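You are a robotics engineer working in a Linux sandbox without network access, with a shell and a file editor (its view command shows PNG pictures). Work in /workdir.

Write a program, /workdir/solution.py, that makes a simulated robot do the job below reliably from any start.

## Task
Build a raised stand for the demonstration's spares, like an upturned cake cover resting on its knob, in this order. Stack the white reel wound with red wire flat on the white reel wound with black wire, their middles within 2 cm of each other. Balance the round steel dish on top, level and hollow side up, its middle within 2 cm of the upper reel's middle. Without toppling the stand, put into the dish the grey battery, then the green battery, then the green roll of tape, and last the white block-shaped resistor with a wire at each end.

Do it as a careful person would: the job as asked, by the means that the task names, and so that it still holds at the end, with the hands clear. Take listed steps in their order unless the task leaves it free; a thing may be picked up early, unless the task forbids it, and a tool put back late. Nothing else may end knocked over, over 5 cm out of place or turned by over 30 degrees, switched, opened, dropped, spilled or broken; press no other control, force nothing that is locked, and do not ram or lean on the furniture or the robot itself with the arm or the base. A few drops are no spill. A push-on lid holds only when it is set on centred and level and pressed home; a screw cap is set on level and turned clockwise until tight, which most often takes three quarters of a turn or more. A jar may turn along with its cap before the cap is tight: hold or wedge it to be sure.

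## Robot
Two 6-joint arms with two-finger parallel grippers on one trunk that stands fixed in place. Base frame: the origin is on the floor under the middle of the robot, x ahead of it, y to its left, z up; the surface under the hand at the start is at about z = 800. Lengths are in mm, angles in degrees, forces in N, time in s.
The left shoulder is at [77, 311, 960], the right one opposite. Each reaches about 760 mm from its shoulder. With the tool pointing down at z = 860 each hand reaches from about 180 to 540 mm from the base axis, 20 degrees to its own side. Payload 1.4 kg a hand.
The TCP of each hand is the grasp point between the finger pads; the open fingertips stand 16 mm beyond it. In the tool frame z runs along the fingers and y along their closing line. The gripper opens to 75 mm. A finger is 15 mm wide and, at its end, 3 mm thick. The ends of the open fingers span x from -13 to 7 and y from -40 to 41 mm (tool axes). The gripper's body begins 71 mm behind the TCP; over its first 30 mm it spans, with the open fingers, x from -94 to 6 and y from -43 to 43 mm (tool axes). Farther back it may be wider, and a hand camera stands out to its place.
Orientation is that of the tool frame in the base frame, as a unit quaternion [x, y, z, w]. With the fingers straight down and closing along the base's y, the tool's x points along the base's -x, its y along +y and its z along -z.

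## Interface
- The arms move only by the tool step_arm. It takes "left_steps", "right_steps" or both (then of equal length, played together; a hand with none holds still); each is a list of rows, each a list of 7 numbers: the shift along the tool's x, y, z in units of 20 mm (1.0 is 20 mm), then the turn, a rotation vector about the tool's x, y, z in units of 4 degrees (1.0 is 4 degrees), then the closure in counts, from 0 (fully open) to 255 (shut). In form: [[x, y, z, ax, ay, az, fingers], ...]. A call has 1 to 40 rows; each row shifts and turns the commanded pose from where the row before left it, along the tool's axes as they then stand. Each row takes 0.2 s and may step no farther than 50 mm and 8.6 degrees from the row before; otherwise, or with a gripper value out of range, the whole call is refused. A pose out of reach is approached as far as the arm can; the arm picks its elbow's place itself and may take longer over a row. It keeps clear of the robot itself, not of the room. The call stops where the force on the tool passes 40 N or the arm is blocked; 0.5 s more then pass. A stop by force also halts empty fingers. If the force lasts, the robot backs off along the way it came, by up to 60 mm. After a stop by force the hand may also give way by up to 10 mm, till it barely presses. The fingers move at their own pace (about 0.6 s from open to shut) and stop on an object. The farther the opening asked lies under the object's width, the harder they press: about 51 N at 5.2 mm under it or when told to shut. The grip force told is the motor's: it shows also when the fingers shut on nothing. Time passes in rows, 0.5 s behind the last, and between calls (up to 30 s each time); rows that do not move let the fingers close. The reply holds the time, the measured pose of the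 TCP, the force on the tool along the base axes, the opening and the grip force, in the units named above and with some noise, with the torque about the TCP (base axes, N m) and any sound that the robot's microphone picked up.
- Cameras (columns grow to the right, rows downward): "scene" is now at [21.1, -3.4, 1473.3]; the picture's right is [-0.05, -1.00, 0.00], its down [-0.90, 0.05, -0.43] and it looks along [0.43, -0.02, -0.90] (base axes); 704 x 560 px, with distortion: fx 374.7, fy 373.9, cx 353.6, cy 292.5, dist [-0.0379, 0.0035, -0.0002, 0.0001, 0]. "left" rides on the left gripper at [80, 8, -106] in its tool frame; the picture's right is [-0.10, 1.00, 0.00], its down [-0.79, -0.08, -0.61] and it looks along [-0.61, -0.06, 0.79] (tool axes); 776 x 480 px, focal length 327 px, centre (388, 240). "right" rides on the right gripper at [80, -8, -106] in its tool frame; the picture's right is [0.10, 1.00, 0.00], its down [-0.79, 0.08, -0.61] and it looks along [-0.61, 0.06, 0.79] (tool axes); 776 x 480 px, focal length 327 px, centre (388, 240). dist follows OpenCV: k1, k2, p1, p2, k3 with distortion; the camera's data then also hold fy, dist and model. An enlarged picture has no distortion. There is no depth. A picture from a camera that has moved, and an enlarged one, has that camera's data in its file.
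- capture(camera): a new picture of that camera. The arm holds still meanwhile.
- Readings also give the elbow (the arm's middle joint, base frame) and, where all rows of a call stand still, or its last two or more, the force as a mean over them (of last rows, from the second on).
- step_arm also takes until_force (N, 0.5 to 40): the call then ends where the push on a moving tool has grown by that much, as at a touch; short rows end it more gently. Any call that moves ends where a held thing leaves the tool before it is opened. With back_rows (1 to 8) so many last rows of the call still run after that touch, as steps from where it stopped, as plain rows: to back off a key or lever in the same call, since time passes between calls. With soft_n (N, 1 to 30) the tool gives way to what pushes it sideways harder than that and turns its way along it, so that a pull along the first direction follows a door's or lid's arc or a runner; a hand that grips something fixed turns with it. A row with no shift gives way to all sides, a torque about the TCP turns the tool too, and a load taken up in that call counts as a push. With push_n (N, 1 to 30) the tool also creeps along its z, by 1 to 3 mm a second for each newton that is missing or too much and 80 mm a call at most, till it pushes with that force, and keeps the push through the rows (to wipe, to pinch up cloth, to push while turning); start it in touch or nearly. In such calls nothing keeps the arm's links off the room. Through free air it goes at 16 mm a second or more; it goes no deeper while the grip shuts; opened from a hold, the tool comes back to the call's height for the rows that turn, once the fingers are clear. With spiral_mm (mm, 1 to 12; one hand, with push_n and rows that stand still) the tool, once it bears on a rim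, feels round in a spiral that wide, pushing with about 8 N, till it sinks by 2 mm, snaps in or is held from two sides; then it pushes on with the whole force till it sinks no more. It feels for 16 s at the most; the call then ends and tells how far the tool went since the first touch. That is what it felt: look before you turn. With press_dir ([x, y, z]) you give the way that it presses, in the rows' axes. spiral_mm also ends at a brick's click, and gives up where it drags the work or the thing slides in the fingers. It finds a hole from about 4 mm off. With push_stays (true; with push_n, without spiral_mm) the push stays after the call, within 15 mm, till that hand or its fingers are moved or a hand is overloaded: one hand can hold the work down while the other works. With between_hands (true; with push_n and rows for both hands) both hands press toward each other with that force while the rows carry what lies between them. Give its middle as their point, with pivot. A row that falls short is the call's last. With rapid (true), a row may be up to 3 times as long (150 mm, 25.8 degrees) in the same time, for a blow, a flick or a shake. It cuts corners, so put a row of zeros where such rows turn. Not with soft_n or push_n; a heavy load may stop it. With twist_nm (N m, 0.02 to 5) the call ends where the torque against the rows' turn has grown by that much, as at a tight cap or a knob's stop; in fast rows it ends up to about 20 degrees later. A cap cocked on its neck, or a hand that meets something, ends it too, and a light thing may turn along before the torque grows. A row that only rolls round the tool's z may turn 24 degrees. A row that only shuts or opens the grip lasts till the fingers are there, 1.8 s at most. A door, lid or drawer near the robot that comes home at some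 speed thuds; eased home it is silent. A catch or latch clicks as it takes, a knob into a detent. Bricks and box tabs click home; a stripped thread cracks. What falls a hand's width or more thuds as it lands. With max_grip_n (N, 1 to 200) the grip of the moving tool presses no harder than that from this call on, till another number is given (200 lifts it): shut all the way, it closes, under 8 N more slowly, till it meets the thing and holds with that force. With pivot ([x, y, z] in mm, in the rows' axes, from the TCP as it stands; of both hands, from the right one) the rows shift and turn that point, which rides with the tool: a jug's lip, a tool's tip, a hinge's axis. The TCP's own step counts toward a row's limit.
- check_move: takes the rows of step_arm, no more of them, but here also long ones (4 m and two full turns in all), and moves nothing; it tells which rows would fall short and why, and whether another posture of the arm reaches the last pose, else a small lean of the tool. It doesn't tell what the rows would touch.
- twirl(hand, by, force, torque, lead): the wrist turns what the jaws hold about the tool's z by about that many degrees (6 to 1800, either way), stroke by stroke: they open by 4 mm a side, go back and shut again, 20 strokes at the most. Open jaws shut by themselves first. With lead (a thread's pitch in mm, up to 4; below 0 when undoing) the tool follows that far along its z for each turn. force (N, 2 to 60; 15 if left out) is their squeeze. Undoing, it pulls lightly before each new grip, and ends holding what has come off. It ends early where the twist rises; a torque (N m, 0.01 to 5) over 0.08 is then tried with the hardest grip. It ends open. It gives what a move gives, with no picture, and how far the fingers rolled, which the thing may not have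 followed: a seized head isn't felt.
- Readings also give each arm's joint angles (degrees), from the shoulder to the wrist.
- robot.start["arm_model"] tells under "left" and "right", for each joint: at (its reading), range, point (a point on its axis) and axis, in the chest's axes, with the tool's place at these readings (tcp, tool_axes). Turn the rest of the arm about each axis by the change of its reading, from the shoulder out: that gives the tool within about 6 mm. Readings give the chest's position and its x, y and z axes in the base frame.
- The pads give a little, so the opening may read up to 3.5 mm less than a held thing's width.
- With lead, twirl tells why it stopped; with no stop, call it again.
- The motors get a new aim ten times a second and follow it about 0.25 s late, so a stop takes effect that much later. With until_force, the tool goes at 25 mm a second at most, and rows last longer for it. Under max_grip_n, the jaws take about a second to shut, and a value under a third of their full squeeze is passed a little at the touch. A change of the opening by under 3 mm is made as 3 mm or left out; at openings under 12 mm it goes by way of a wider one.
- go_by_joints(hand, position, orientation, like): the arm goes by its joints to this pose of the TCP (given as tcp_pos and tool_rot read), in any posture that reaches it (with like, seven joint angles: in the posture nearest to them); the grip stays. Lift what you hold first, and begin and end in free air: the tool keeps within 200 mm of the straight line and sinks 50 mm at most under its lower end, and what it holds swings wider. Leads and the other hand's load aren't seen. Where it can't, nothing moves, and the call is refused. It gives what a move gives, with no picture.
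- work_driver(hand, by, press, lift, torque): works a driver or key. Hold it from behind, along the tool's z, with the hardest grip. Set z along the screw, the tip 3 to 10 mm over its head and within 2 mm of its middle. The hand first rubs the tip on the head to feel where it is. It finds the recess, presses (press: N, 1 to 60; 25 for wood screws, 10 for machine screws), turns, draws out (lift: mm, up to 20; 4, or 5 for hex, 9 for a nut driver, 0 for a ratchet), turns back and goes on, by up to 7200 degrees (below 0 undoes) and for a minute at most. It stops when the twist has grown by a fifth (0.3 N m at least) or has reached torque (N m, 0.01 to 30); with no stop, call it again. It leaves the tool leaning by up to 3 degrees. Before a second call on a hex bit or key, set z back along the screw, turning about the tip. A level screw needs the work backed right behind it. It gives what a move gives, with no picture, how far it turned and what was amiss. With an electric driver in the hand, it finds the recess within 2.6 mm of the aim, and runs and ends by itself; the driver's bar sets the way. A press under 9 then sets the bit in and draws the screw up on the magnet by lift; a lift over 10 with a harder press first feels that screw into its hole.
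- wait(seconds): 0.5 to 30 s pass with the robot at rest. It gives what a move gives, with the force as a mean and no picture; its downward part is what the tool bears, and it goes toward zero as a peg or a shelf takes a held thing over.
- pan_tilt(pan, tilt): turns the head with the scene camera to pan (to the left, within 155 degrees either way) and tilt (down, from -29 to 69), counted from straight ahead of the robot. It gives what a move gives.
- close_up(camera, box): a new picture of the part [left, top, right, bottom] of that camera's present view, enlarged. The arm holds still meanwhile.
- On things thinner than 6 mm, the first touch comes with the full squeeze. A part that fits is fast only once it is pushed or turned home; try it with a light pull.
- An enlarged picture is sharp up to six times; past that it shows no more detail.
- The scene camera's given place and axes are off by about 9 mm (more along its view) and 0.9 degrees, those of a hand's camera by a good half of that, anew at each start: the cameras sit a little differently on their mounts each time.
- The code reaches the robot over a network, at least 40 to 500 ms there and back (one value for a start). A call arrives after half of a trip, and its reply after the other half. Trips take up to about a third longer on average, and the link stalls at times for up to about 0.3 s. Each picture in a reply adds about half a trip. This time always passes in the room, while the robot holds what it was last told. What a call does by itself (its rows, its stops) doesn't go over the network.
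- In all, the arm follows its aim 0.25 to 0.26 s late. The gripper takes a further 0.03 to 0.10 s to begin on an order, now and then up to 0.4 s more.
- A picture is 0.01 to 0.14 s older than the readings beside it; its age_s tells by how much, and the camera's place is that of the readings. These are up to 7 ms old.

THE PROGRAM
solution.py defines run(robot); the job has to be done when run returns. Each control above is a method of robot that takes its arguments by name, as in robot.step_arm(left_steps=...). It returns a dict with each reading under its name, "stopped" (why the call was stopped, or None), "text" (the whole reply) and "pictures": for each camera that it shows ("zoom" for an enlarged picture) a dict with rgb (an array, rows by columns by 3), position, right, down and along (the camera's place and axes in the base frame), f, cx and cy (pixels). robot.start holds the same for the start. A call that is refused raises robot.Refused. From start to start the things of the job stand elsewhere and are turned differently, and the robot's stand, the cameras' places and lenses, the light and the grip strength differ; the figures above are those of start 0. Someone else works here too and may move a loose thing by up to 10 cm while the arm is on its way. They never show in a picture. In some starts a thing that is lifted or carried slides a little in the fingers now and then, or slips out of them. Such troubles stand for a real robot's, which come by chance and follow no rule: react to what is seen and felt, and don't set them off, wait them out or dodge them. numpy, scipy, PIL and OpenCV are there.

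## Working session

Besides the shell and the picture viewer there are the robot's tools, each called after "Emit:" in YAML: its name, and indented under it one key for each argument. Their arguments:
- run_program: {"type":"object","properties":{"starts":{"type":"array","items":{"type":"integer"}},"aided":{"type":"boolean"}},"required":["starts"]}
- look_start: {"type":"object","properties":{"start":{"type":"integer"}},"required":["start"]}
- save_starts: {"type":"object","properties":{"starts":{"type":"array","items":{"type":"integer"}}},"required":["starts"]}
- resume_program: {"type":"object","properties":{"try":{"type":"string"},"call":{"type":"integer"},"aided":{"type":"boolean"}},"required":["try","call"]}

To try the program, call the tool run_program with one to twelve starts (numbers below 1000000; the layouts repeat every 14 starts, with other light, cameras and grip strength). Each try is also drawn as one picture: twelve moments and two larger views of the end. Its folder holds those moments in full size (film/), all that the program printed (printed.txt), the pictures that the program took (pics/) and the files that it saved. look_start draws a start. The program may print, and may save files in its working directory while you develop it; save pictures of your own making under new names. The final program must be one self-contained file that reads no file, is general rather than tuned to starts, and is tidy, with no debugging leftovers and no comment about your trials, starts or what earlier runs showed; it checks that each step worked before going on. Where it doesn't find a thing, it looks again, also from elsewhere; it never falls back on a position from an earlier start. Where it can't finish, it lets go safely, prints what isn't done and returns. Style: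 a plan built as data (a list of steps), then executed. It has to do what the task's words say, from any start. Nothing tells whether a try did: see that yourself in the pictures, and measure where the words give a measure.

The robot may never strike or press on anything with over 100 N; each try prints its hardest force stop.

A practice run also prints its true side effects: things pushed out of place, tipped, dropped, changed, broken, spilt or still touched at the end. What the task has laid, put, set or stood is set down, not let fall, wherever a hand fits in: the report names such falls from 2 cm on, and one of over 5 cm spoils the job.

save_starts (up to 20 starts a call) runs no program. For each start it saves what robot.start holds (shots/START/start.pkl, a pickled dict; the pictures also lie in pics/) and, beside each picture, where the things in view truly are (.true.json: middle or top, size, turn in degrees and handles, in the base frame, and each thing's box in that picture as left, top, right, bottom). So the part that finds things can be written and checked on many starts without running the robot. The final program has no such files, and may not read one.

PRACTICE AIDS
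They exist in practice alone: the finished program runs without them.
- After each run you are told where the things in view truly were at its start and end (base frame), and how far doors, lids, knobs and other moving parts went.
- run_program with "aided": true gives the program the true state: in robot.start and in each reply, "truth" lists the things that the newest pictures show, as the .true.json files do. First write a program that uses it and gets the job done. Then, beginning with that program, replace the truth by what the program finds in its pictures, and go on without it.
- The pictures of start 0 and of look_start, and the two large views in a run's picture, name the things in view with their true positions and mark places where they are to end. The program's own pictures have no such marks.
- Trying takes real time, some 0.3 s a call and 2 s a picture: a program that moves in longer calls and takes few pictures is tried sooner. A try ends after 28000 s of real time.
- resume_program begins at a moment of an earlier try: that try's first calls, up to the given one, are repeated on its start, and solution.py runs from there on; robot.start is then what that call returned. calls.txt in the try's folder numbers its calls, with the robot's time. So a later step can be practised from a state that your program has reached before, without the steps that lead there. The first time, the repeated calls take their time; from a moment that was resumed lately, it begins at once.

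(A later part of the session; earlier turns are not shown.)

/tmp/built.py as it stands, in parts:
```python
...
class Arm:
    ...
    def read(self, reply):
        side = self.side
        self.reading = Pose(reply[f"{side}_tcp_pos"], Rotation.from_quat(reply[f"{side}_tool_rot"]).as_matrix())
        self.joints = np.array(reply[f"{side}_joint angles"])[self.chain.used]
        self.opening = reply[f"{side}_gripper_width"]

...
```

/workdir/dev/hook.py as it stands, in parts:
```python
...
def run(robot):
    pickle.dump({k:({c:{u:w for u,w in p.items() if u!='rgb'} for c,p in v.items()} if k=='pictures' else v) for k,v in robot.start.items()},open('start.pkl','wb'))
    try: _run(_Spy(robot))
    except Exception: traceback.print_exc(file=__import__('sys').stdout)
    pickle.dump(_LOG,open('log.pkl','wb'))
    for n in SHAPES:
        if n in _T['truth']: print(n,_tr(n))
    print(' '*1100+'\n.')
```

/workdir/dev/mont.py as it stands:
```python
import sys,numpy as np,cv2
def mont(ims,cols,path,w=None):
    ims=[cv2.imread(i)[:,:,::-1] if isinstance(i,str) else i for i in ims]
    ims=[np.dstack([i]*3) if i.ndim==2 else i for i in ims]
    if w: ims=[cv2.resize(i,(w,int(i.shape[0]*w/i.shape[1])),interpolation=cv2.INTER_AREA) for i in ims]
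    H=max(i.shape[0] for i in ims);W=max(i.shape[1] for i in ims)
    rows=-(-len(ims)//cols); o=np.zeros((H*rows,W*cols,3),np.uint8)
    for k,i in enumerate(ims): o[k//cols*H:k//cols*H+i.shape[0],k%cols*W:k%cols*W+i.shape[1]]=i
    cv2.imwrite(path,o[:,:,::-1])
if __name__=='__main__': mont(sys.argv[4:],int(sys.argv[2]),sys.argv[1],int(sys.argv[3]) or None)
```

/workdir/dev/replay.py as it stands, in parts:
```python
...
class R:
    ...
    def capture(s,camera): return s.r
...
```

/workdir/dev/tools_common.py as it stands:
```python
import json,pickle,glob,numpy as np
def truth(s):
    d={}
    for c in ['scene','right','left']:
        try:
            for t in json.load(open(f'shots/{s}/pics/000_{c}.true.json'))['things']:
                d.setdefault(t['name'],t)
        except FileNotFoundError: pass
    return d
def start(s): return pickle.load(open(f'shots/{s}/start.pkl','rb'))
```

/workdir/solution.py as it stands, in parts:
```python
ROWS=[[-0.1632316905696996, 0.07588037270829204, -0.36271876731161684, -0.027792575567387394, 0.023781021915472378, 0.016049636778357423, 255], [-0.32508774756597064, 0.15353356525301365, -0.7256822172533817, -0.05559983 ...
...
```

Emit:
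resume_program:
  try: "012_start11"
  call: 221
  aided: true

```text
start 11: the program ran to its end; ended at 372 s after 27 calls; force stops 0; side effects: insulating tape is still touched; picture: runs/017_start11/film.png
truly, at the start (base frame, mm): red reel of hook-up wire middle [427.0, 309.0, 812.0], turned -129.0 degrees; black reel of hook-up wire middle [388.0, 3.0, 812.0], turned 2.0 degrees; steel parts dish middle [404.0, 134.0, 821.0], turned -169.0 degrees; grey penlight cell middle [476.0, -353.0, 807.0], turned 107.0 degrees; green penlight cell middle [333.0, -252.0, 807.0], turned -59.0 degrees; insulating tape middle [532.0, -52.0, 809.0], turned -158.0 degrees; cement power resistor middle [349.0, -134.0, 804.0], turned 41.0 degrees; calculator plus key middle [591.0, -210.0, 816.0], slid to -0.0 (shut 0.0, open 2.0); calculator equals key middle [591.0, -187.0, 816.0], slid to -0.0 (shut 0.0, open 2.0); calculator minus key middle [614.0, -210.0, 816.0], slid to -0.0 (shut 0.0, open 2.0); calculator zero key middle [591.0, -164.0, 816.0], slid to -0.0 (shut 0.0, open 2.0); calculator three key middle [614.0, -187.0, 816.0], slid to -0.0 (shut 0.0, open 2.0); calculator clear key middle [591.0, -141.0, 816.0], slid to -0.0 (shut 0.0, open 2.0); calculator times key middle [636.0, -210.0, 816.0], slid to -0.0 (shut 0.0, open 2.0); calculator two key middle [614.0, -164.0, 816.0], slid to -0.0 (shut 0.0, open 2.0); calculator six key middle [636.0, -187.0, 816.0], slid to -0.0 (shut 0.0, open 2.0)
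truly, at the end (base frame, mm): red reel of hook-up wire middle [391.0, 0.0, 836.0], turned 177.0 degrees; black reel of hook-up wire middle [388.0, 3.0, 812.0], turned 2.0 degrees; steel parts dish middle [392.0, 0.0, 869.0], turned 175.0 degrees; grey penlight cell middle [348.0, 18.0, 869.0], turned -113.0 degrees; green penlight cell middle [381.0, 14.0, 869.0], turned 69.0 degrees; insulating tape middle [512.0, -61.0, 921.0], turned -157.0 degrees; cement power resistor middle [349.0, -134.0, 804.0], turned 41.0 degrees; calculator clear key middle [591.0, -141.0, 816.0], slid to -0.0 (shut 0.0, open 2.0); calculator zero key middle [591.0, -164.0, 816.0], slid to -0.0 (shut 0.0, open 2.0); calculator one key middle [614.0, -141.0, 816.0], slid to -0.0 (shut 0.0, open 2.0); calculator two key middle [614.0, -164.0, 816.0], slid to -0.0 (shut 0.0, open 2.0); calculator equals key middle [591.0, -187.0, 816.0], slid to -0.0 (shut 0.0, open 2.0); pen click button middle [591.0, 51.0, 804.0], slid to -0.0 (shut 0.0, open 6.0); calculator three key middle [614.0, -187.0, 816.0], slid to -0.0 (shut 0.0, open 2.0); calculator five key middle [636.0, -164.0, 816.0], slid to -0.0 (shut 0.0, open 2.0); calculator plus key middle [591.0, -210.0, 816.0], slid to -0.0 (shut 0.0, open 2.0)
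truly, parts that move: calculator plus key slides from 0 (shut) to 2 (open) mm: -0 at the start, -0 to -0 on the way, -0 at the end; calculator equals key slides from 0 (shut) to 2 (open) mm: -0 at the start, -0 to -0 on the way, -0 at the end; calculator minus key slides from 0 (shut) to 2 (open) mm: -0 at the start, -0 to -0 on the way, -0 at the end; calculator zero key slides from 0 (shut) to 2 (open) mm: -0 at the start, -0 to -0 on the way, -0 at the end; calculator three key slides from 0 (shut) to 2 (open) mm: -0 at the start, -0 to -0 on the way, -0 at the end; calculator clear key slides from 0 (shut) to 2 (open) mm: -0 at the start, -0 to -0 on the way, -0 at the end; calculator times key slides from 0 (shut) to 2 (open) mm: -0 at the start, -0 to -0 on the way, -0 at the end; calculator two key slides from 0 (shut) to 2 (open) mm: -0 at the start, -0 to -0 on the way, -0 at the end
up 314.4 [-6. 10. -5.] 2 [21.7, 54.6, 0.0, 39.1, 71.0, 64.4, -45.9] [11.5, 3.9, 3.5]
  316.3 [-7. 10. -7.] 2 [21.7, 54.6, 0.0, 39.3, 71.0, 64.4, -46.0] [10.4, 3.7, 2.4]
k1 s1 317.9 [-22.   2. -30.] 4 [26.3, 38.6, 0.0, 66.2, 49.9, 73.8, -24.9] [4.4, 1.4, -0.2]
       319.2 [-2. 12. -1.] 1 [26.3, 38.6, 0.0, 66.8, 50.6, 73.8, -25.0] [-4.3, -1.9, -3.8]
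       321.0 [-2. 12. -2.] 1 [26.4, 38.6, 0.0, 66.8, 50.6, 73.8, -25.0] [-4.7, -2.8, -3.6]
k1 s-1 322.7 [ 7. 18. 18.] 1 [21.8, 54.1, 0.0, 39.6, 72.3, 64.8, -45.6] [5.4, 2.6, 1.5]
       324.0 [-8. 12. -7.] 2 [21.7, 53.8, 0.0, 40.3, 71.0, 64.8, -45.9] [9.5, 2.8, 2.2]
       325.8 [-8. 12. -7.] 2 [21.7, 53.7, 0.0, 40.4, 71.0, 64.8, -45.9] [7.8, 2.4, 1.5]
k2 s1 328.2 [-3. 12. -5.] 3 [26.2, 39.1, 0.0, 67.3, 51.5, 73.6, -25.1] [-1.2, -1.0, -3.1]
       329.6 [-2. 13. -2.] 2 [26.2, 39.1, 0.0, 66.8, 51.5, 73.6, -25.1] [-1.5, -1.5, -3.2]
       331.4 [-2. 12. -2.] 2 [26.2, 39.0, 0.0, 66.7, 51.5, 73.6, -25.1] [-1.6, -0.8, -1.9]
k2 s-1 333.8 [-6. 13. -5.] 1 [21.7, 51.8, 0.0, 41.6, 69.9, 64.9, -45.7] [3.5, 1.5, 2.5]
       335.1 [-7. 12. -6.] 1 [21.7, 52.0, 0.0, 41.5, 70.1, 64.9, -45.9] [2.2, 1.7, 2.0]
       336.9 [-7. 12. -6.] 1 [21.7, 52.0, 0.0, 41.5, 70.1, 64.9, -45.9] [2.1, 1.3, 2.4]
k4 s1 340.9 [-1. 13. -2.] 2 [26.0, 38.8, 0.0, 66.0, 51.6, 73.3, -25.3] [5.7, 2.3, 1.6]
       342.2 [-1. 13. -2.] 2 [26.0, 38.9, 0.0, 66.1, 51.6, 73.3, -25.3] [6.6, 1.7, -0.2]
       344.1 [-2. 13. -2.] 2 [26.0, 38.8, 0.0, 66.1, 51.6, 73.3, -25.3] [6.1, 2.6, 0.9]
k4 s-1 348.1 [-8. 12. -6.] 2 [21.7, 51.6, 0.0, 42.9, 69.9, 64.9, -45.8] [-6.3, -2.6, -2.4]
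       349.4 [-8. 13. -6.] 2 [21.7, 51.6, 0.0, 42.8, 69.9, 64.9, -45.8] [-6.0, -2.0, -1.3]
       351.2 [-8. 13. -6.] 2 [21.7, 51.7, 0.0, 42.8, 69.9, 64.9, -45.8] [-5.9, -1.8, -1.7]
k8 s1 358.4 [-2. 13. -2.] 1 [26.1, 38.2, 0.0, 67.1, 50.8, 73.6, -25.0] [8.2, 2.6, 2.0]
       359.7 [-2. 13. -2.] 1 [26.1, 38.2, 0.0, 67.1, 50.8, 73.6, -25.0] [5.8, 1.9, 0.5]
       361.6 [-2. 13. -2.] 1 [26.1, 38.2, 0.0, 67.1, 50.8, 73.6, -25.0] [6.0, 2.6, 0.3]
k8 s-1 368.8 [-8. 12. -7.] 1 [21.6, 51.6, 0.0, 42.8, 69.9, 64.7, -46.0] [-5.1, -1.5, -1.1]
       370.1 [-8. 12. -7.] 1 [21.6, 51.6, 0.0, 42.8, 69.9, 64.7, -46.0] [-5.4, -0.7, -1.7]
       371.9 [-8. 12. -7.] 1 [21.6, 51.6, 0.0, 42.8, 69.9, 64.7, -46.0] [-4.8, -1.5, -0.8]
```

```bash
cd /workdir && cat runs/017_start11/printed.txt
```

```text
up 314.4 [-6. 10. -5.] 2 [21.7, 54.6, 0.0, 39.1, 71.0, 64.4, -45.9] [11.5, 3.9, 3.5]
  316.3 [-7. 10. -7.] 2 [21.7, 54.6, 0.0, 39.3, 71.0, 64.4, -46.0] [10.4, 3.7, 2.4]
k1 s1 317.9 [-22.   2. -30.] 4 [26.3, 38.6, 0.0, 66.2, 49.9, 73.8, -24.9] [4.4, 1.4, -0.2]
       319.2 [-2. 12. -1.] 1 [26.3, 38.6, 0.0, 66.8, 50.6, 73.8, -25.0] [-4.3, -1.9, -3.8]
       321.0 [-2. 12. -2.] 1 [26.4, 38.6, 0.0, 66.8, 50.6, 73.8, -25.0] [-4.7, -2.8, -3.6]
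k1 s-1 322.7 [ 7. 18. 18.] 1 [21.8, 54.1, 0.0, 39.6, 72.3, 64.8, -45.6] [5.4, 2.6, 1.5]
       324.0 [-8. 12. -7.] 2 [21.7, 53.8, 0.0, 40.3, 71.0, 64.8, -45.9] [9.5, 2.8, 2.2]
       325.8 [-8. 12. -7.] 2 [21.7, 53.7, 0.0, 40.4, 71.0, 64.8, -45.9] [7.8, 2.4, 1.5]
k2 s1 328.2 [-3. 12. -5.] 3 [26.2, 39.1, 0.0, 67.3, 51.5, 73.6, -25.1] [-1.2, -1.0, -3.1]
       329.6 [-2. 13. -2.] 2 [26.2, 39.1, 0.0, 66.8, 51.5, 73.6, -25.1] [-1.5, -1.5, -3.2]
       331.4 [-2. 12. -2.] 2 [26.2, 39.0, 0.0, 66.7, 51.5, 73.6, -25.1] [-1.6, -0.8, -1.9]
k2 s-1 333.8 [-6. 13. -5.] 1 [21.7, 51.8, 0.0, 41.6, 69.9, 64.9, -45.7] [3.5, 1.5, 2.5]
       335.1 [-7. 12. -6.] 1 [21.7, 52.0, 0.0, 41.5, 70.1, 64.9, -45.9] [2.2, 1.7, 2.0]
       336.9 [-7. 12. -6.] 1 [21.7, 52.0, 0.0, 41.5, 70.1, 64.9, -45.9] [2.1, 1.3, 2.4]
k4 s1 340.9 [-1. 13. -2.] 2 [26.0, 38.8, 0.0, 66.0, 51.6, 73.3, -25.3] [5.7, 2.3, 1.6]
       342.2 [-1. 13. -2.] 2 [26.0, 38.9, 0.0, 66.1, 51.6, 73.3, -25.3] [6.6, 1.7, -0.2]
       344.1 [-2. 13. -2.] 2 [26.0, 38.8, 0.0, 66.1, 51.6, 73.3, -25.3] [6.1, 2.6, 0.9]
k4 s-1 348.1 [-8. 12. -6.] 2 [21.7, 51.6, 0.0, 42.9, 69.9, 64.9, -45.8] [-6.3, -2.6, -2.4]
       349.4 [-8. 13. -6.] 2 [21.7, 51.6, 0.0, 42.8, 69.9, 64.9, -45.8] [-6.0, -2.0, -1.3]
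       351.2 [-8. 13. -6.] 2 [21.7, 51.7, 0.0, 42.8, 69.9, 64.9, -45.8] [-5.9, -1.8, -1.7]
k8 s1 358.4 [-2. 13. -2.] 1 [26.1, 38.2, 0.0, 67.1, 50.8, 73.6, -25.0] [8.2, 2.6, 2.0]
       359.7 [-2. 13. -2.] 1 [26.1, 38.2, 0.0, 67.1, 50.8, 73.6, -25.0] [5.8, 1.9, 0.5]
       361.6 [-2. 13. -2.] 1 [26.1, 38.2, 0.0, 67.1, 50.8, 73.6, -25.0] [6.0, 2.6, 0.3]
k8 s-1 368.8 [-8. 12. -7.] 1 [21.6, 51.6, 0.0, 42.8, 69.9, 64.7, -46.0] [-5.1, -1.5, -1.1]
       370.1 [-8. 12. -7.] 1 [21.6, 51.6, 0.0, 42.8, 69.9, 64.7, -46.0] [-5.4, -0.7, -1.7]
       371.9 [-8. 12. -7.] 1 [21.6, 51.6, 0.0, 42.8, 69.9, 64.7, -46.0] [-4.8, -1.5, -0.8]
```

```bash
cd /workdir && cat /tmp/rows.txt > solution.py && cat >> solution.py <<'E'

import numpy as np
from scipy.spatial.transform import Rotation as Ro
np.set_printoptions(precision=0,suppress=True,linewidth=200)
def run(robot):
    def err(r):
        t=[t for t in r['truth'] if t['name'][:5]=='insul'][0]
        return np.array(t['centre'])-r['right_tcp_pos'],t['tilt']
    robot.capture(camera="right")
    robot.step_arm(right_steps=ROWS); last=robot.wait(seconds=1)
    def mv(d,n,rot=(0,0,0)):
        nonlocal last
        R=Ro.from_quat(last['right_tool_rot']); rows=[]
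        for k in range(n):
            rows.append([*map(float,R.inv().apply(np.array(d)/n)/20),*map(float,R.inv().apply(np.array(rot)/n)/4),255]); R=Ro.from_rotvec(np.radians(rot)/n)*R
        a=robot.step_arm(right_steps=rows); b=robot.wait(seconds=1.5)
        e=err(a)[0]-err(b)[0]
        print(d,rot,n,'at',np.array(b['right_tcp_pos']),'dq',np.delete(np.array(b['right_joint angles'])-last['right_joint angles'],2),'elb',b['right_joint angles'][3],'err',e,err(a)[1]-err(b)[1],'static',err(b)[0],'readlag',np.array(a['right_tcp_pos'])-b['right_tcp_pos'],round(a['t']-last['t'],1))
        last=b
    mv((0,-200,0),10); mv((0,0,-60),3); mv((0,0,60),3);
    for n in (3,6):
        mv((100,0,0),n); mv((-100,0,0),n); mv((-100,0,0),n); mv((100,0,0),n)
    mv((0,-150,0),4); mv((0,150,0),4)
    mv((0,0,0),4,(0,20,0)); mv((0,0,0),4,(0,-20,0))
    mv((0,0,0),4,(0,0,-25)); mv((0,0,0),4,(0,0,25))
    mv((170,0,0),10)
    for n in (2,4,8):
        mv((50,0,0),n); mv((-50,0,0),n)
E
```

```text
(no output)
```

Emit:
resume_program:
  try: "012_start11"
  call: 221
  aided: true

```text
start 11: the program ran to its end; ended at 419 s after 51 calls; force stops 0; side effects: insulating tape is still touched; picture: runs/018_start11/film.png
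truly, at the start (base frame, mm): red reel of hook-up wire middle [427.0, 309.0, 812.0], turned -129.0 degrees; black reel of hook-up wire middle [388.0, 3.0, 812.0], turned 2.0 degrees; steel parts dish middle [404.0, 134.0, 821.0], turned -169.0 degrees; grey penlight cell middle [476.0, -353.0, 807.0], turned 107.0 degrees; green penlight cell middle [333.0, -252.0, 807.0], turned -59.0 degrees; insulating tape middle [532.0, -52.0, 809.0], turned -158.0 degrees; cement power resistor middle [349.0, -134.0, 804.0], turned 41.0 degrees; calculator plus key middle [591.0, -210.0, 816.0], slid to -0.0 (shut 0.0, open 2.0); calculator equals key middle [591.0, -187.0, 816.0], slid to -0.0 (shut 0.0, open 2.0); calculator minus key middle [614.0, -210.0, 816.0], slid to -0.0 (shut 0.0, open 2.0); calculator zero key middle [591.0, -164.0, 816.0], slid to -0.0 (shut 0.0, open 2.0); calculator three key middle [614.0, -187.0, 816.0], slid to -0.0 (shut 0.0, open 2.0); calculator clear key middle [591.0, -141.0, 816.0], slid to -0.0 (shut 0.0, open 2.0); calculator times key middle [636.0, -210.0, 816.0], slid to -0.0 (shut 0.0, open 2.0); calculator two key middle [614.0, -164.0, 816.0], slid to -0.0 (shut 0.0, open 2.0); calculator six key middle [636.0, -187.0, 816.0], slid to -0.0 (shut 0.0, open 2.0)
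truly, at the end (base frame, mm): steel parts dish middle [392.0, 0.0, 869.0], turned 175.0 degrees; grey penlight cell middle [348.0, 18.0, 869.0], turned -113.0 degrees; green penlight cell middle [380.0, 14.0, 869.0], turned 69.0 degrees; insulating tape middle [554.0, -208.0, 933.0], turned 142.0 degrees; cement power resistor middle [349.0, -134.0, 804.0], turned 41.0 degrees; calculator plus key middle [591.0, -210.0, 816.0], slid to -0.0 (shut 0.0, open 2.0); calculator equals key middle [591.0, -187.0, 816.0], slid to -0.0 (shut 0.0, open 2.0); calculator zero key middle [591.0, -164.0, 816.0], slid to -0.0 (shut 0.0, open 2.0); calculator minus key middle [614.0, -210.0, 816.0], slid to -0.0 (shut 0.0, open 2.0); calculator three key middle [614.0, -187.0, 816.0], slid to -0.0 (shut 0.0, open 2.0); calculator two key middle [614.0, -164.0, 816.0], slid to -0.0 (shut 0.0, open 2.0); calculator clear key middle [591.0, -141.0, 816.0], slid to -0.0 (shut 0.0, open 2.0); calculator times key middle [636.0, -210.0, 816.0], slid to -0.0 (shut 0.0, open 2.0); calculator six key middle [636.0, -187.0, 816.0], slid to -0.0 (shut 0.0, open 2.0); calculator one key middle [614.0, -141.0, 816.0], slid to -0.0 (shut 0.0, open 2.0); calculator five key middle [636.0, -164.0, 816.0], slid to -0.0 (shut 0.0, open 2.0)
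truly, parts that move: calculator plus key slides from 0 (shut) to 2 (open) mm: -0 at the start, -0 to -0 on the way, -0 at the end; calculator equals key slides from 0 (shut) to 2 (open) mm: -0 at the start, -0 to -0 on the way, -0 at the end; calculator minus key slides from 0 (shut) to 2 (open) mm: -0 at the start, -0 to -0 on the way, -0 at the end; calculator zero key slides from 0 (shut) to 2 (open) mm: -0 at the start, -0 to -0 on the way, -0 at the end; calculator three key slides from 0 (shut) to 2 (open) mm: -0 at the start, -0 to -0 on the way, -0 at the end; calculator clear key slides from 0 (shut) to 2 (open) mm: -0 at the start, -0 to -0 on the way, -0 at the end; calculator times key slides from 0 (shut) to 2 (open) mm: -0 at the start, -0 to -0 on the way, -0 at the end; calculator two key slides from 0 (shut) to 2 (open) mm: -0 at the start, -0 to -0 on the way, -0 at the end
 954.] dq [  4. -20.  26.  -5.   1.   3.] elb 106.2 err [ 0. -0. -1.] 0 static [4. 6. 1.] readlag [1. 0. 1.] 2.0
(-100, 0, 0) (0, 0, 0) 6 at [ 319. -202.  955.] dq [  8. -20.  18.   2.   4.   7.] elb 124.6 err [-0.  0. -0.] 0 static [ 2. 10.  1.] readlag [ 0. -0.  0.] 2.0
(100, 0, 0) (0, 0, 0) 6 at [ 409. -205.  952.] dq [ -7.  19. -17.  -2.  -3.  -6.] elb 107.8 err [ 0.  0. -1.] 0 static [ 5.  7. -3.] readlag [-0.  0. -0.] 2.5
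(0, -150, 0) (0, 0, 0) 4 at [ 414. -354.  952.] dq [-27.  -2.   3.  -2. -13. -24.] elb 110.5 err [0. 1. 0.] 0 static [ 6. -6. -2.] readlag [-0.  0.  0.] 1.6
(0, 150, 0) (0, 0, 0) 4 at [ 412. -204.  953.] dq [27.  2. -3.  1. 12. 23.] elb 107.7 err [ 0.  0. -1.] 0 static [ 5.  7. -2.] readlag [ 0. -0. -0.] 1.6
(0, 0, 0) (0, 20, 0) 4 at [ 413. -204.  954.] dq [ -2.  17. -24.  26.  -5.  -0.] elb 83.3 err [ 0. -0.  0.] 0 static [  1.   8. -14.] readlag [-0.  0. -0.] 1.6
(0, 0, 0) (0, -20, 0) 4 at [ 415. -204.  952.] dq [  2. -16.  24. -26.   5.   1.] elb 107.1 err [-0.  0. -0.] 0 static [ 5.  6. -3.] readlag [ 0. -0.  0.] 1.7
(0, 0, 0) (0, 0, -25) 4 at [ 412. -205.  953.] dq [ 3.  3. -4.  7. 12. 26.] elb 103.0 err [ 0. -1. -0.] 0 static [ 5.  5. -5.] readlag [-0.  0.  0.] 1.6
(0, 0, 0) (0, 0, 25) 4 at [ 414. -204.  951.] dq [ -2.  -3.   4.  -7. -12. -25.] elb 107.3 err [-0.  0.  0.] 0 static [ 5.  8. -3.] readlag [0. 0. 0.] 1.7
(170, 0, 0) (0, 0, 0) 10 at [ 584. -204.  962.] dq [ -6.  39. -58.  18.  -3.  -5.] elb 48.8 err [ 7.  2. 10.] 0 static [ 2.  4. -3.] readlag [-2. -0. -2.] 2.8
(50, 0, 0) (0, 0, 0) 2 at [ 610. -204.  945.] dq [ -1.  19. -33.  15.  -0.  -0.] elb 16.1 err [ -3.  -0. -45.] -8 static [27.  9. 71.] readlag [-1.  0. -1.] 1.2
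(-50, 0, 0) (0, 0, 0) 2 at [ 562. -206.  955.] dq [  1. -27.  47. -23.   0.   0.] elb 63.3 err [-1. -0. 46.] -3 static [-31.  -5. -52.] readlag [ 3.  0. -1.] 1.3
(50, 0, 0) (0, 0, 0) 4 at [ 608. -205.  943.] dq [ -1.  25. -43.  21.  -0.  -0.] elb 20.0 err [ -8.  -1. -62.] -11 static [28.  9. 90.] readlag [-1. -0.  2.] 1.7
(-50, 0, 0) (0, 0, 0) 4 at [ 561. -207.  952.] dq [  1. -25.  44. -21.   0.   0.] elb 63.9 err [-2.  0. 40.] -2 static [-21.  -3. -39.] readlag [ 3.  1. -0.] 1.6
(50, 0, 0) (0, 0, 0) 8 at [ 611. -204.  942.] dq [ -1.  24. -42.  20.  -0.  -0.] elb 22.0 err [  6.   1. -17.] -4 static [16.  7. 53.] readlag [-2. -0.  5.] 2.4
(-50, 0, 0) (0, 0, 0) 8 at [ 560. -208.  950.] dq [  1. -24.  42. -19.   0.   0.] elb 63.9 err [-31.  -6. -24.] 1 static [-10.  -1. -24.] readlag [ 4.  1. -0.] 2.5
```

```bash
cd /workdir && head -n 14 runs/018_start11/printed.txt
```

```text
(0, -200, 0) (0, 0, 0) 10 at [ 415. -204.  952.] dq [-26. -24.  33. -14. -10. -23.] elb 106.5 err [-0. -0. -0.] 0 static [3. 8. 1.] readlag [0. 0. 0.] 2.8
(0, 0, -60) (0, 0, 0) 3 at [ 416. -204.  898.] dq [  0.   3.  10. -14.  -0.   0.] elb 116.6 err [-0. -0. -0.] 0 static [3. 8. 1.] readlag [0. 0. 0.] 1.5
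(0, 0, 60) (0, 0, 0) 3 at [ 414. -205.  947.] dq [-0. -3. -9. 13.  0. -0.] elb 107.5 err [0. 0. 0.] 0 static [3. 8. 1.] readlag [ 0.  0. -0.] 1.4
(100, 0, 0) (0, 0, 0) 3 at [ 511. -204.  956.] dq [ -4.  20. -27.   6.  -2.  -3.] elb 80.4 err [-0.  0. -1.] 0 static [4. 6. 1.] readlag [-0.  0. -0.] 1.5
(-100, 0, 0) (0, 0, 0) 3 at [ 418. -203.  953.] dq [  4. -20.  26.  -6.   1.   3.] elb 106.2 err [0. 0. 0.] 0 static [4. 6. 1.] readlag [ 1. -0.  0.] 1.4
(-100, 0, 0) (0, 0, 0) 3 at [ 318. -201.  955.] dq [  8. -21.  19.   3.   4.   7.] elb 124.8 err [-0.  0. -0.] 0 static [ 2. 10.  0.] readlag [1. 0. 1.] 1.5
(100, 0, 0) (0, 0, 0) 3 at [ 409. -206.  952.] dq [ -7.  19. -17.  -2.  -3.  -6.] elb 107.6 err [ 0. -0.  0.] 0 static [3. 8. 0.] readlag [-0.  0. -0.] 1.4
(100, 0, 0) (0, 0, 0) 6 at [ 512. -204.  957.] dq [ -4.  21. -28.   5.  -2.  -4.] elb 80.0 err [-1.  0. -1.] 0 static [4. 6. 1.] readlag [-0.  0. -0.] 2.0
(-100, 0, 0) (0, 0, 0) 6 at [ 416. -204.  954.] dq [  4. -20.  26.  -5.   1.   3.] elb 106.2 err [ 0. -0. -1.] 0 static [4. 6. 1.] readlag [1. 0. 1.] 2.0
(-100, 0, 0) (0, 0, 0) 6 at [ 319. -202.  955.] dq [  8. -20.  18.   2.   4.   7.] elb 124.6 err [-0.  0. -0.] 0 static [ 2. 10.  1.] readlag [ 0. -0.  0.] 2.0
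(100, 0, 0) (0, 0, 0) 6 at [ 409. -205.  952.] dq [ -7.  19. -17.  -2.  -3.  -6.] elb 107.8 err [ 0.  0. -1.] 0 static [ 5.  7. -3.] readlag [-0.  0. -0.] 2.5
(0, -150, 0) (0, 0, 0) 4 at [ 414. -354.  952.] dq [-27.  -2.   3.  -2. -13. -24.] elb 110.5 err [0. 1. 0.] 0 static [ 6. -6. -2.] readlag [-0.  0.  0.] 1.6
(0, 150, 0) (0, 0, 0) 4 at [ 412. -204.  953.] dq [27.  2. -3.  1. 12. 23.] elb 107.7 err [ 0.  0. -1.] 0 static [ 5.  7. -2.] readlag [ 0. -0. -0.] 1.6
(0, 0, 0) (0, 20, 0) 4 at [ 413. -204.  954.] dq [ -2.  17. -24.  26.  -5.  -0.] elb 83.3 err [ 0. -0.  0.] 0 static [  1.   8. -14.] readlag [-0.  0. -0.] 1.6
```

```bash
cd /workdir && cat > /tmp/a.py <<'E'
from lib import *
import pickle
st=pickle.load(open('runs/012_start11/start.pkl','rb')); print(st['arm_model']['right'])
for run in sorted(glob.glob('runs/01[12]_*')):
    L=pickle.load(open(f'{run}/log.pkl','rb')); out=[]; lo=999
    for k,a,r in L:
        if k=='step_arm':
            side='left' if 'left_steps' in a else 'right'
            e=r[f'{side}_joint angles'][3]; lo=min(lo,e)
            if 'max_grip_n' in a: out.append(f"{'G' if a[side+'_steps'][0][6]==255 else 'R'}{e:.0f}({lo:.0f})"); lo=999
    print(run,' '.join(out))
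E
./py /tmp/a.py; cat dev/plan_test.py
```

```text
{'at': [-0.26, 26.59, 0.0, 92.17, 60.46, 90.31, -0.31], 'range': [[-148.0, 173.0], [-88.0, 118.0], [0.0, 0.0], [2.0, 175.0], [-88.0, 88.0], [2.0, 178.0], [-118.0, 118.0]], 'point': [[60.0, -300.0, -40.9], [80.0, -300.1, 0.0], [80.0, -300.1, 0.0], [198.2, -300.6, 236.1], [441.8, -301.7, 170.8], [482.3, -302.0, 97.4], [443.3, -302.0, 61.5]], 'axis': [[0.0, 0.0, 1.0], [0.0046, 1.0, 0.0], [0.0, 0.0, 0.0], [0.0046, 1.0, 0.0], [0.0046, 1.0, 0.0], [-0.9999, 0.0046, -0.0137], [0.0137, -0.0054, -0.9999]], 'slides': [False, False, False, False, False, False, False], 'tcp': [401.1, -302.7, -70.0], 'tool_axes': [[-0.9999, -0.0009, -0.0137], [-0.0008, 1.0, -0.0054], [0.0137, -0.0054, -0.9999]]}
runs/011_start1 G107(76) R74(68) G113(48) R130(110) G97(89) R70(66) G87(53) R88(76) G116(71) R85(73)
runs/011_start10 G105(80) R96(89) G80(69) R104(77) G117(83) R88(80) G111(73) R84(73) G109(68) R78(67) G93(62) R69(56) G104(50) R76(60)
runs/011_start13 G125(74) R73(63) G63(44) R93(60) G92(71) R94(90) G92(72) R76(69) G57(48) R65(53) G115(46) R72(62) G112(54) R74(64) G95(58) R62(51)
runs/011_start3 G122(80) R95(92) G64(45) R115(60) G116(95) R94(86) G78(70) R69(51) G85(47) R80(66) G107(63) R78(68) G41(35) R72(46)
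runs/011_start4 G117(83) R68(63) G116(41) R119(113) G110(95) R80(75) G119(65) R103(93) G120(88) R100(92) G89(80) R93(84) G138(77) R102(92)
runs/011_start5 G112(80) R71(64) G105(42) R83(76) G136(70) R99(90) G138(83) R94(86)
runs/012_start11 G115(80) R96(90) G113(77) R90(84) G88(75) R82(75) G125(65) R71(59) G59(51) R61(55) G84(37) R82(77)
runs/012_start12 G123(87) R91(84) G116(71) R86(78) G84(70) R104(81) G136(90) R109(100) G91(81) R93(83) G136(78) R102(94)
runs/012_start15 G92(77) R59(53) G88(33) R106(85) G111(86) R137(109) G96(87) R70(64) G86(51) R88(78) G116(72) R86(73) G106(70) R74(60) G137(56) R86(76)
runs/012_start19 G106(85) R71(63) G105(43) R64(57) G136(42) R98(90) G139(83) R97(87) G90(81) R96(87) G136(82) R101(90)
runs/012_start6 G119(86) R51(48) G137(34) R137(133) G75(68) R107(71) G124(90) R109(100) G107(91) R107(97) G91(86) R112(89) G137(89) R108(98)
runs/012_start7 G106(80) R99(90) G80(72) R137(77) G114(94) R92(88) G132(75) R91(80) G114(75) R80(63) G93(60) R76(63) G131(57) R86(77)
runs/012_start8 G121(84) R72(68) G126(47) R96(91) G96(74) R77(69) G125(34) R97(88) G106(83) R93(84) G91(79) R82(74) G95(65) R95(85)
runs/012_start9 G114(84) R67(61) G108(45) R61(55) G100(36) R81(68) G121(64) R76(62) G80(58) R87(76) G76(70) R71(56)
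from lib import *
from tools_common import *
import time
def ax(R): t=S.turn_of(S.turn(-S.UP*S.tool_yaw(R))@R@S.DOWN); return f"y{S.wrapped(S.tool_yaw(R)):4.0f} l{-t[1]:3.0f} s{t[0]:3.0f}"
for s in map(int,sys.argv[1:]):
    st=start(s); arms=[S.Arm(Dummy(st),side) for side in('left','right')]
    b=S.Bench.__new__(S.Bench); b.arms=arms; b.things=true_poses(truth(s).values()); b.clutter=np.zeros((0,2)); b.carried=set()
    g=S.block(np.arange(330,520,5),np.arange(-450,450,5),(0,))[:,:2]; b.bare=g
    P=S.Planner(b); job=S.Job.__new__(S.Job); job.bench=b; job.planner=P; job.arms=arms
    print('start',s,'stand',b.things['black reel'].p, 'missing',set(S.SHAPES)-set(b.things))
    for step in S.make_plan():
        if step.thing not in b.things or job.is_done(step): continue
        t=time.process_time(); c=P.choose(step.thing,step.support); dt=time.process_time()-t
        if not c: print('   NONE',step); continue
        arm,grip,frame,spot=c; n=step.thing
        tool=S.rest_on(spot,n,grip.tool.inverse(),grip.loose)
        o=f"   {n:14s}>{str(step.support):10s} {arm.side:5s} take {ax((frame@grip.tool).R)} room {P.hand_room(frame@grip.tool,grip.wide,[n]):3.0f} strain {arm.strain((frame@grip.tool).moved(12*S.UP)):.1f}| leave {ax(tool.R)} strain {arm.strain(tool.moved(45*S.UP)):.1f} {dt:.1f}s"
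        if step.support=='dish':
            d=b.things['dish']; pts=spot(S.SHAPES[n].skin)
            o+=f" at {spot.p-d.p} wall {P.wall_room(tool,grip.loose):.0f} fing {P.hand_room(tool,grip.width,[n,'dish']):.0f} thing {b.room(pts,[n,'dish']):.0f} twall {S.DISH_INNER-np.hypot(*(pts-d.p)[:,:2].T).max():.0f}"
        print(o)
        mid=spot(S.SHAPES[n].height/2*S.UP)
        b.things[n]=S.Pose(mid-S.SHAPES[n].height/2*S.UP,S.turn([0,0,spot.yaw]))
```

```bash
cd /workdir && python3 - <<'E'
s=open('solution.py').read()
s=s[:s.index("    mv((0,-200,0),10)")]+'''    mv((0,-200,0),10); mv((110,0,0),20)
    for d,ns in ((40,(2,4)),(55,(2,4,8)),(68,(3,6,12)),(76,(6,12,24))):
        for n in ns:
            mv((d,0,0),n); robot.wait(seconds=3); last=robot.wait(seconds=.5); mv((-d,0,0),n); robot.wait(seconds=3); last=robot.wait(seconds=.5)
'''
s=s.replace("""'at',np.array(b['right_tcp_pos']),'dq',np.delete(np.array(b['right_joint angles'])-last['right_joint angles'],2),'elb',""","""'elb',last['right_joint angles'][3],""").replace("print(d,rot,n","print(d[0],n").replace(""",'readlag',np.array(a['right_tcp_pos'])-b['right_tcp_pos'],round(a['t']-last['t'],1)""","")
s+="    print(' '*1100+'\\n.')\n"
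open('solution.py','w').write(s)
E
```

```text
(no output)
```

Emit:
resume_program:
  try: "012_start11"
  call: 221
  aided: true

```text
start 11: the program ran to its end; ended at 548 s after 95 calls; force stops 0; side effects: insulating tape is still touched; picture: runs/019_start11/film.png
truly, at the start (base frame, mm): red reel of hook-up wire middle [427.0, 309.0, 812.0], turned -129.0 degrees; black reel of hook-up wire middle [388.0, 3.0, 812.0], turned 2.0 degrees; steel parts dish middle [404.0, 134.0, 821.0], turned -169.0 degrees; grey penlight cell middle [476.0, -353.0, 807.0], turned 107.0 degrees; green penlight cell middle [333.0, -252.0, 807.0], turned -59.0 degrees; insulating tape middle [532.0, -52.0, 809.0], turned -158.0 degrees; cement power resistor middle [349.0, -134.0, 804.0], turned 41.0 degrees; calculator plus key middle [591.0, -210.0, 816.0], slid to -0.0 (shut 0.0, open 2.0); calculator equals key middle [591.0, -187.0, 816.0], slid to -0.0 (shut 0.0, open 2.0); calculator minus key middle [614.0, -210.0, 816.0], slid to -0.0 (shut 0.0, open 2.0); calculator zero key middle [591.0, -164.0, 816.0], slid to -0.0 (shut 0.0, open 2.0); calculator three key middle [614.0, -187.0, 816.0], slid to -0.0 (shut 0.0, open 2.0); calculator clear key middle [591.0, -141.0, 816.0], slid to -0.0 (shut 0.0, open 2.0); calculator times key middle [636.0, -210.0, 816.0], slid to -0.0 (shut 0.0, open 2.0); calculator two key middle [614.0, -164.0, 816.0], slid to -0.0 (shut 0.0, open 2.0); calculator six key middle [636.0, -187.0, 816.0], slid to -0.0 (shut 0.0, open 2.0)
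truly, at the end (base frame, mm): steel parts dish middle [392.0, 0.0, 869.0], turned 175.0 degrees; grey penlight cell middle [348.0, 18.0, 869.0], turned -113.0 degrees; green penlight cell middle [380.0, 14.0, 869.0], turned 69.0 degrees; insulating tape middle [535.0, -207.0, 954.0], turned 143.0 degrees; cement power resistor middle [349.0, -134.0, 804.0], turned 41.0 degrees; calculator plus key middle [591.0, -210.0, 816.0], slid to -0.0 (shut 0.0, open 2.0); calculator equals key middle [591.0, -187.0, 816.0], slid to -0.0 (shut 0.0, open 2.0); calculator zero key middle [591.0, -164.0, 816.0], slid to -0.0 (shut 0.0, open 2.0); calculator minus key middle [614.0, -210.0, 816.0], slid to -0.0 (shut 0.0, open 2.0); calculator three key middle [614.0, -187.0, 816.0], slid to -0.0 (shut 0.0, open 2.0); calculator clear key middle [591.0, -141.0, 816.0], slid to -0.0 (shut 0.0, open 2.0); calculator two key middle [614.0, -164.0, 816.0], slid to -0.0 (shut 0.0, open 2.0); calculator times key middle [636.0, -210.0, 816.0], slid to -0.0 (shut 0.0, open 2.0); calculator one key middle [614.0, -141.0, 816.0], slid to -0.0 (shut 0.0, open 2.0); calculator six key middle [636.0, -187.0, 816.0], slid to -0.0 (shut 0.0, open 2.0); calculator five key middle [636.0, -164.0, 816.0], slid to -0.0 (shut 0.0, open 2.0)
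truly, parts that move: calculator plus key slides from 0 (shut) to 2 (open) mm: -0 at the start, -0 to -0 on the way, -0 at the end; calculator equals key slides from 0 (shut) to 2 (open) mm: -0 at the start, -0 to -0 on the way, -0 at the end; calculator minus key slides from 0 (shut) to 2 (open) mm: -0 at the start, -0 to -0 on the way, -0 at the end; calculator zero key slides from 0 (shut) to 2 (open) mm: -0 at the start, -0 to -0 on the way, -0 at the end; calculator three key slides from 0 (shut) to 2 (open) mm: -0 at the start, -0 to -0 on the way, -0 at the end; calculator clear key slides from 0 (shut) to 2 (open) mm: -0 at the start, -0 to -0 on the way, -0 at the end; calculator times key slides from 0 (shut) to 2 (open) mm: -0 at the start, -0 to -0 on the way, -0 at the end; calculator two key slides from 0 (shut) to 2 (open) mm: -0 at the start, -0 to -0 on the way, -0 at the end
20 elb 106.9 77.0 err [0. 0. 0.] 0 static [ 5.  6. -2.]
40 2 elb 77.0 60.1 err [ 0.  0. -0.] 0 static [ 4.  6. -2.]
-40 2 elb 60.1 76.6 err [-0.  0. -0.] 0 static [ 5.  4. -2.]
40 4 elb 76.6 59.7 err [-1.  0.  0.] 0 static [ 4.  5. -2.]
-40 4 elb 59.6 75.2 err [ 1.  0. -0.] 0 static [ 5.  4. -2.]
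55 2 elb 75.2 49.9 err [ 8.  3. 16.] 0 static [ 3.  4. -3.]
-55 2 elb 50.0 76.7 err [ -9.  -2. -13.] 1 static [ 5.  4. -2.]
55 4 elb 76.6 49.3 err [3. 1. 6.] 1 static [ 3.  4. -3.]
-55 4 elb 49.4 75.6 err [-0.  0. -1.] 1 static [ 6.  3. -2.]
55 8 elb 75.6 50.2 err [0. 0. 0.] 0 static [ 2.  4. -3.]
-55 8 elb 50.2 74.3 err [-0.  0. -0.] 0 static [ 5.  4. -3.]
68 3 elb 74.3 38.6 err [16.  4. 29.] -1 static [-0.  4. -6.]
-68 3 elb 38.7 76.1 err [-25.  -6. -36.] 4 static [ 5.  4. -2.]
68 6 elb 76.0 40.3 err [12.  3. 24.] 0 static [ 1.  4. -5.]
-68 6 elb 40.3 76.5 err [-12.  -2. -15.] 2 static [ 5.  3. -3.]
68 12 elb 76.3 39.6 err [5. 1. 7.] 0 static [ 0.  4. -4.]
-68 12 elb 39.7 74.2 err [ 1. -0.  0.] 0 static [ 5.  3. -3.]
76 6 elb 74.2 29.5 err [24.  4. 37.] 1 static [-6.  3. -8.]
-76 6 elb 30.0 76.8 err [-46. -10. -56.] 8 static [ 6.  3. -2.]
76 12 elb 76.7 34.5 err [16.  3. 32.] 1 static [-3.  3. -8.]
-76 12 elb 34.6 77.4 err [-3. -1. -5.] 1 static [ 5.  3. -3.]
76 24 elb 77.3 32.8 err [12.  3. 23.] 1 static [-4.  2. -8.]
-76 24 elb 32.8 74.6 err [-0.  0. -0.] 0 static [ 6.  3. -3.]
                                                                                                                                                                                                                                                                                                                                                                                                                                                                                                                                                                                                                                                                                                                                                                                                                                                                                                                                                                                                                                                                                                                                            
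.
```

```bash
cd /workdir && cut -c1-100 runs/019_start11/printed.txt
```

```text
0 10 elb 73.1 106.9 err [-0. -0.  0.] 0 static [ 5.  8. -2.]
110 20 elb 106.9 77.0 err [0. 0. 0.] 0 static [ 5.  6. -2.]
40 2 elb 77.0 60.1 err [ 0.  0. -0.] 0 static [ 4.  6. -2.]
-40 2 elb 60.1 76.6 err [-0.  0. -0.] 0 static [ 5.  4. -2.]
40 4 elb 76.6 59.7 err [-1.  0.  0.] 0 static [ 4.  5. -2.]
-40 4 elb 59.6 75.2 err [ 1.  0. -0.] 0 static [ 5.  4. -2.]
55 2 elb 75.2 49.9 err [ 8.  3. 16.] 0 static [ 3.  4. -3.]
-55 2 elb 50.0 76.7 err [ -9.  -2. -13.] 1 static [ 5.  4. -2.]
55 4 elb 76.6 49.3 err [3. 1. 6.] 1 static [ 3.  4. -3.]
-55 4 elb 49.4 75.6 err [-0.  0. -1.] 1 static [ 6.  3. -2.]
55 8 elb 75.6 50.2 err [0. 0. 0.] 0 static [ 2.  4. -3.]
-55 8 elb 50.2 74.3 err [-0.  0. -0.] 0 static [ 5.  4. -3.]
68 3 elb 74.3 38.6 err [16.  4. 29.] -1 static [-0.  4. -6.]
-68 3 elb 38.7 76.1 err [-25.  -6. -36.] 4 static [ 5.  4. -2.]
68 6 elb 76.0 40.3 err [12.  3. 24.] 0 static [ 1.  4. -5.]
-68 6 elb 40.3 76.5 err [-12.  -2. -15.] 2 static [ 5.  3. -3.]
68 12 elb 76.3 39.6 err [5. 1. 7.] 0 static [ 0.  4. -4.]
-68 12 elb 39.7 74.2 err [ 1. -0.  0.] 0 static [ 5.  3. -3.]
76 6 elb 74.2 29.5 err [24.  4. 37.] 1 static [-6.  3. -8.]
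-76 6 elb 30.0 76.8 err [-46. -10. -56.] 8 static [ 6.  3. -2.]
76 12 elb 76.7 34.5 err [16.  3. 32.] 1 static [-3.  3. -8.]
-76 12 elb 34.6 77.4 err [-3. -1. -5.] 1 static [ 5.  3. -3.]
76 24 elb 77.3 32.8 err [12.  3. 23.] 1 static [-4.  2. -8.]
-76 24 elb 32.8 74.6 err [-0.  0. -0.] 0 static [ 6.  3. -3.]
                                                                                                    
.
```

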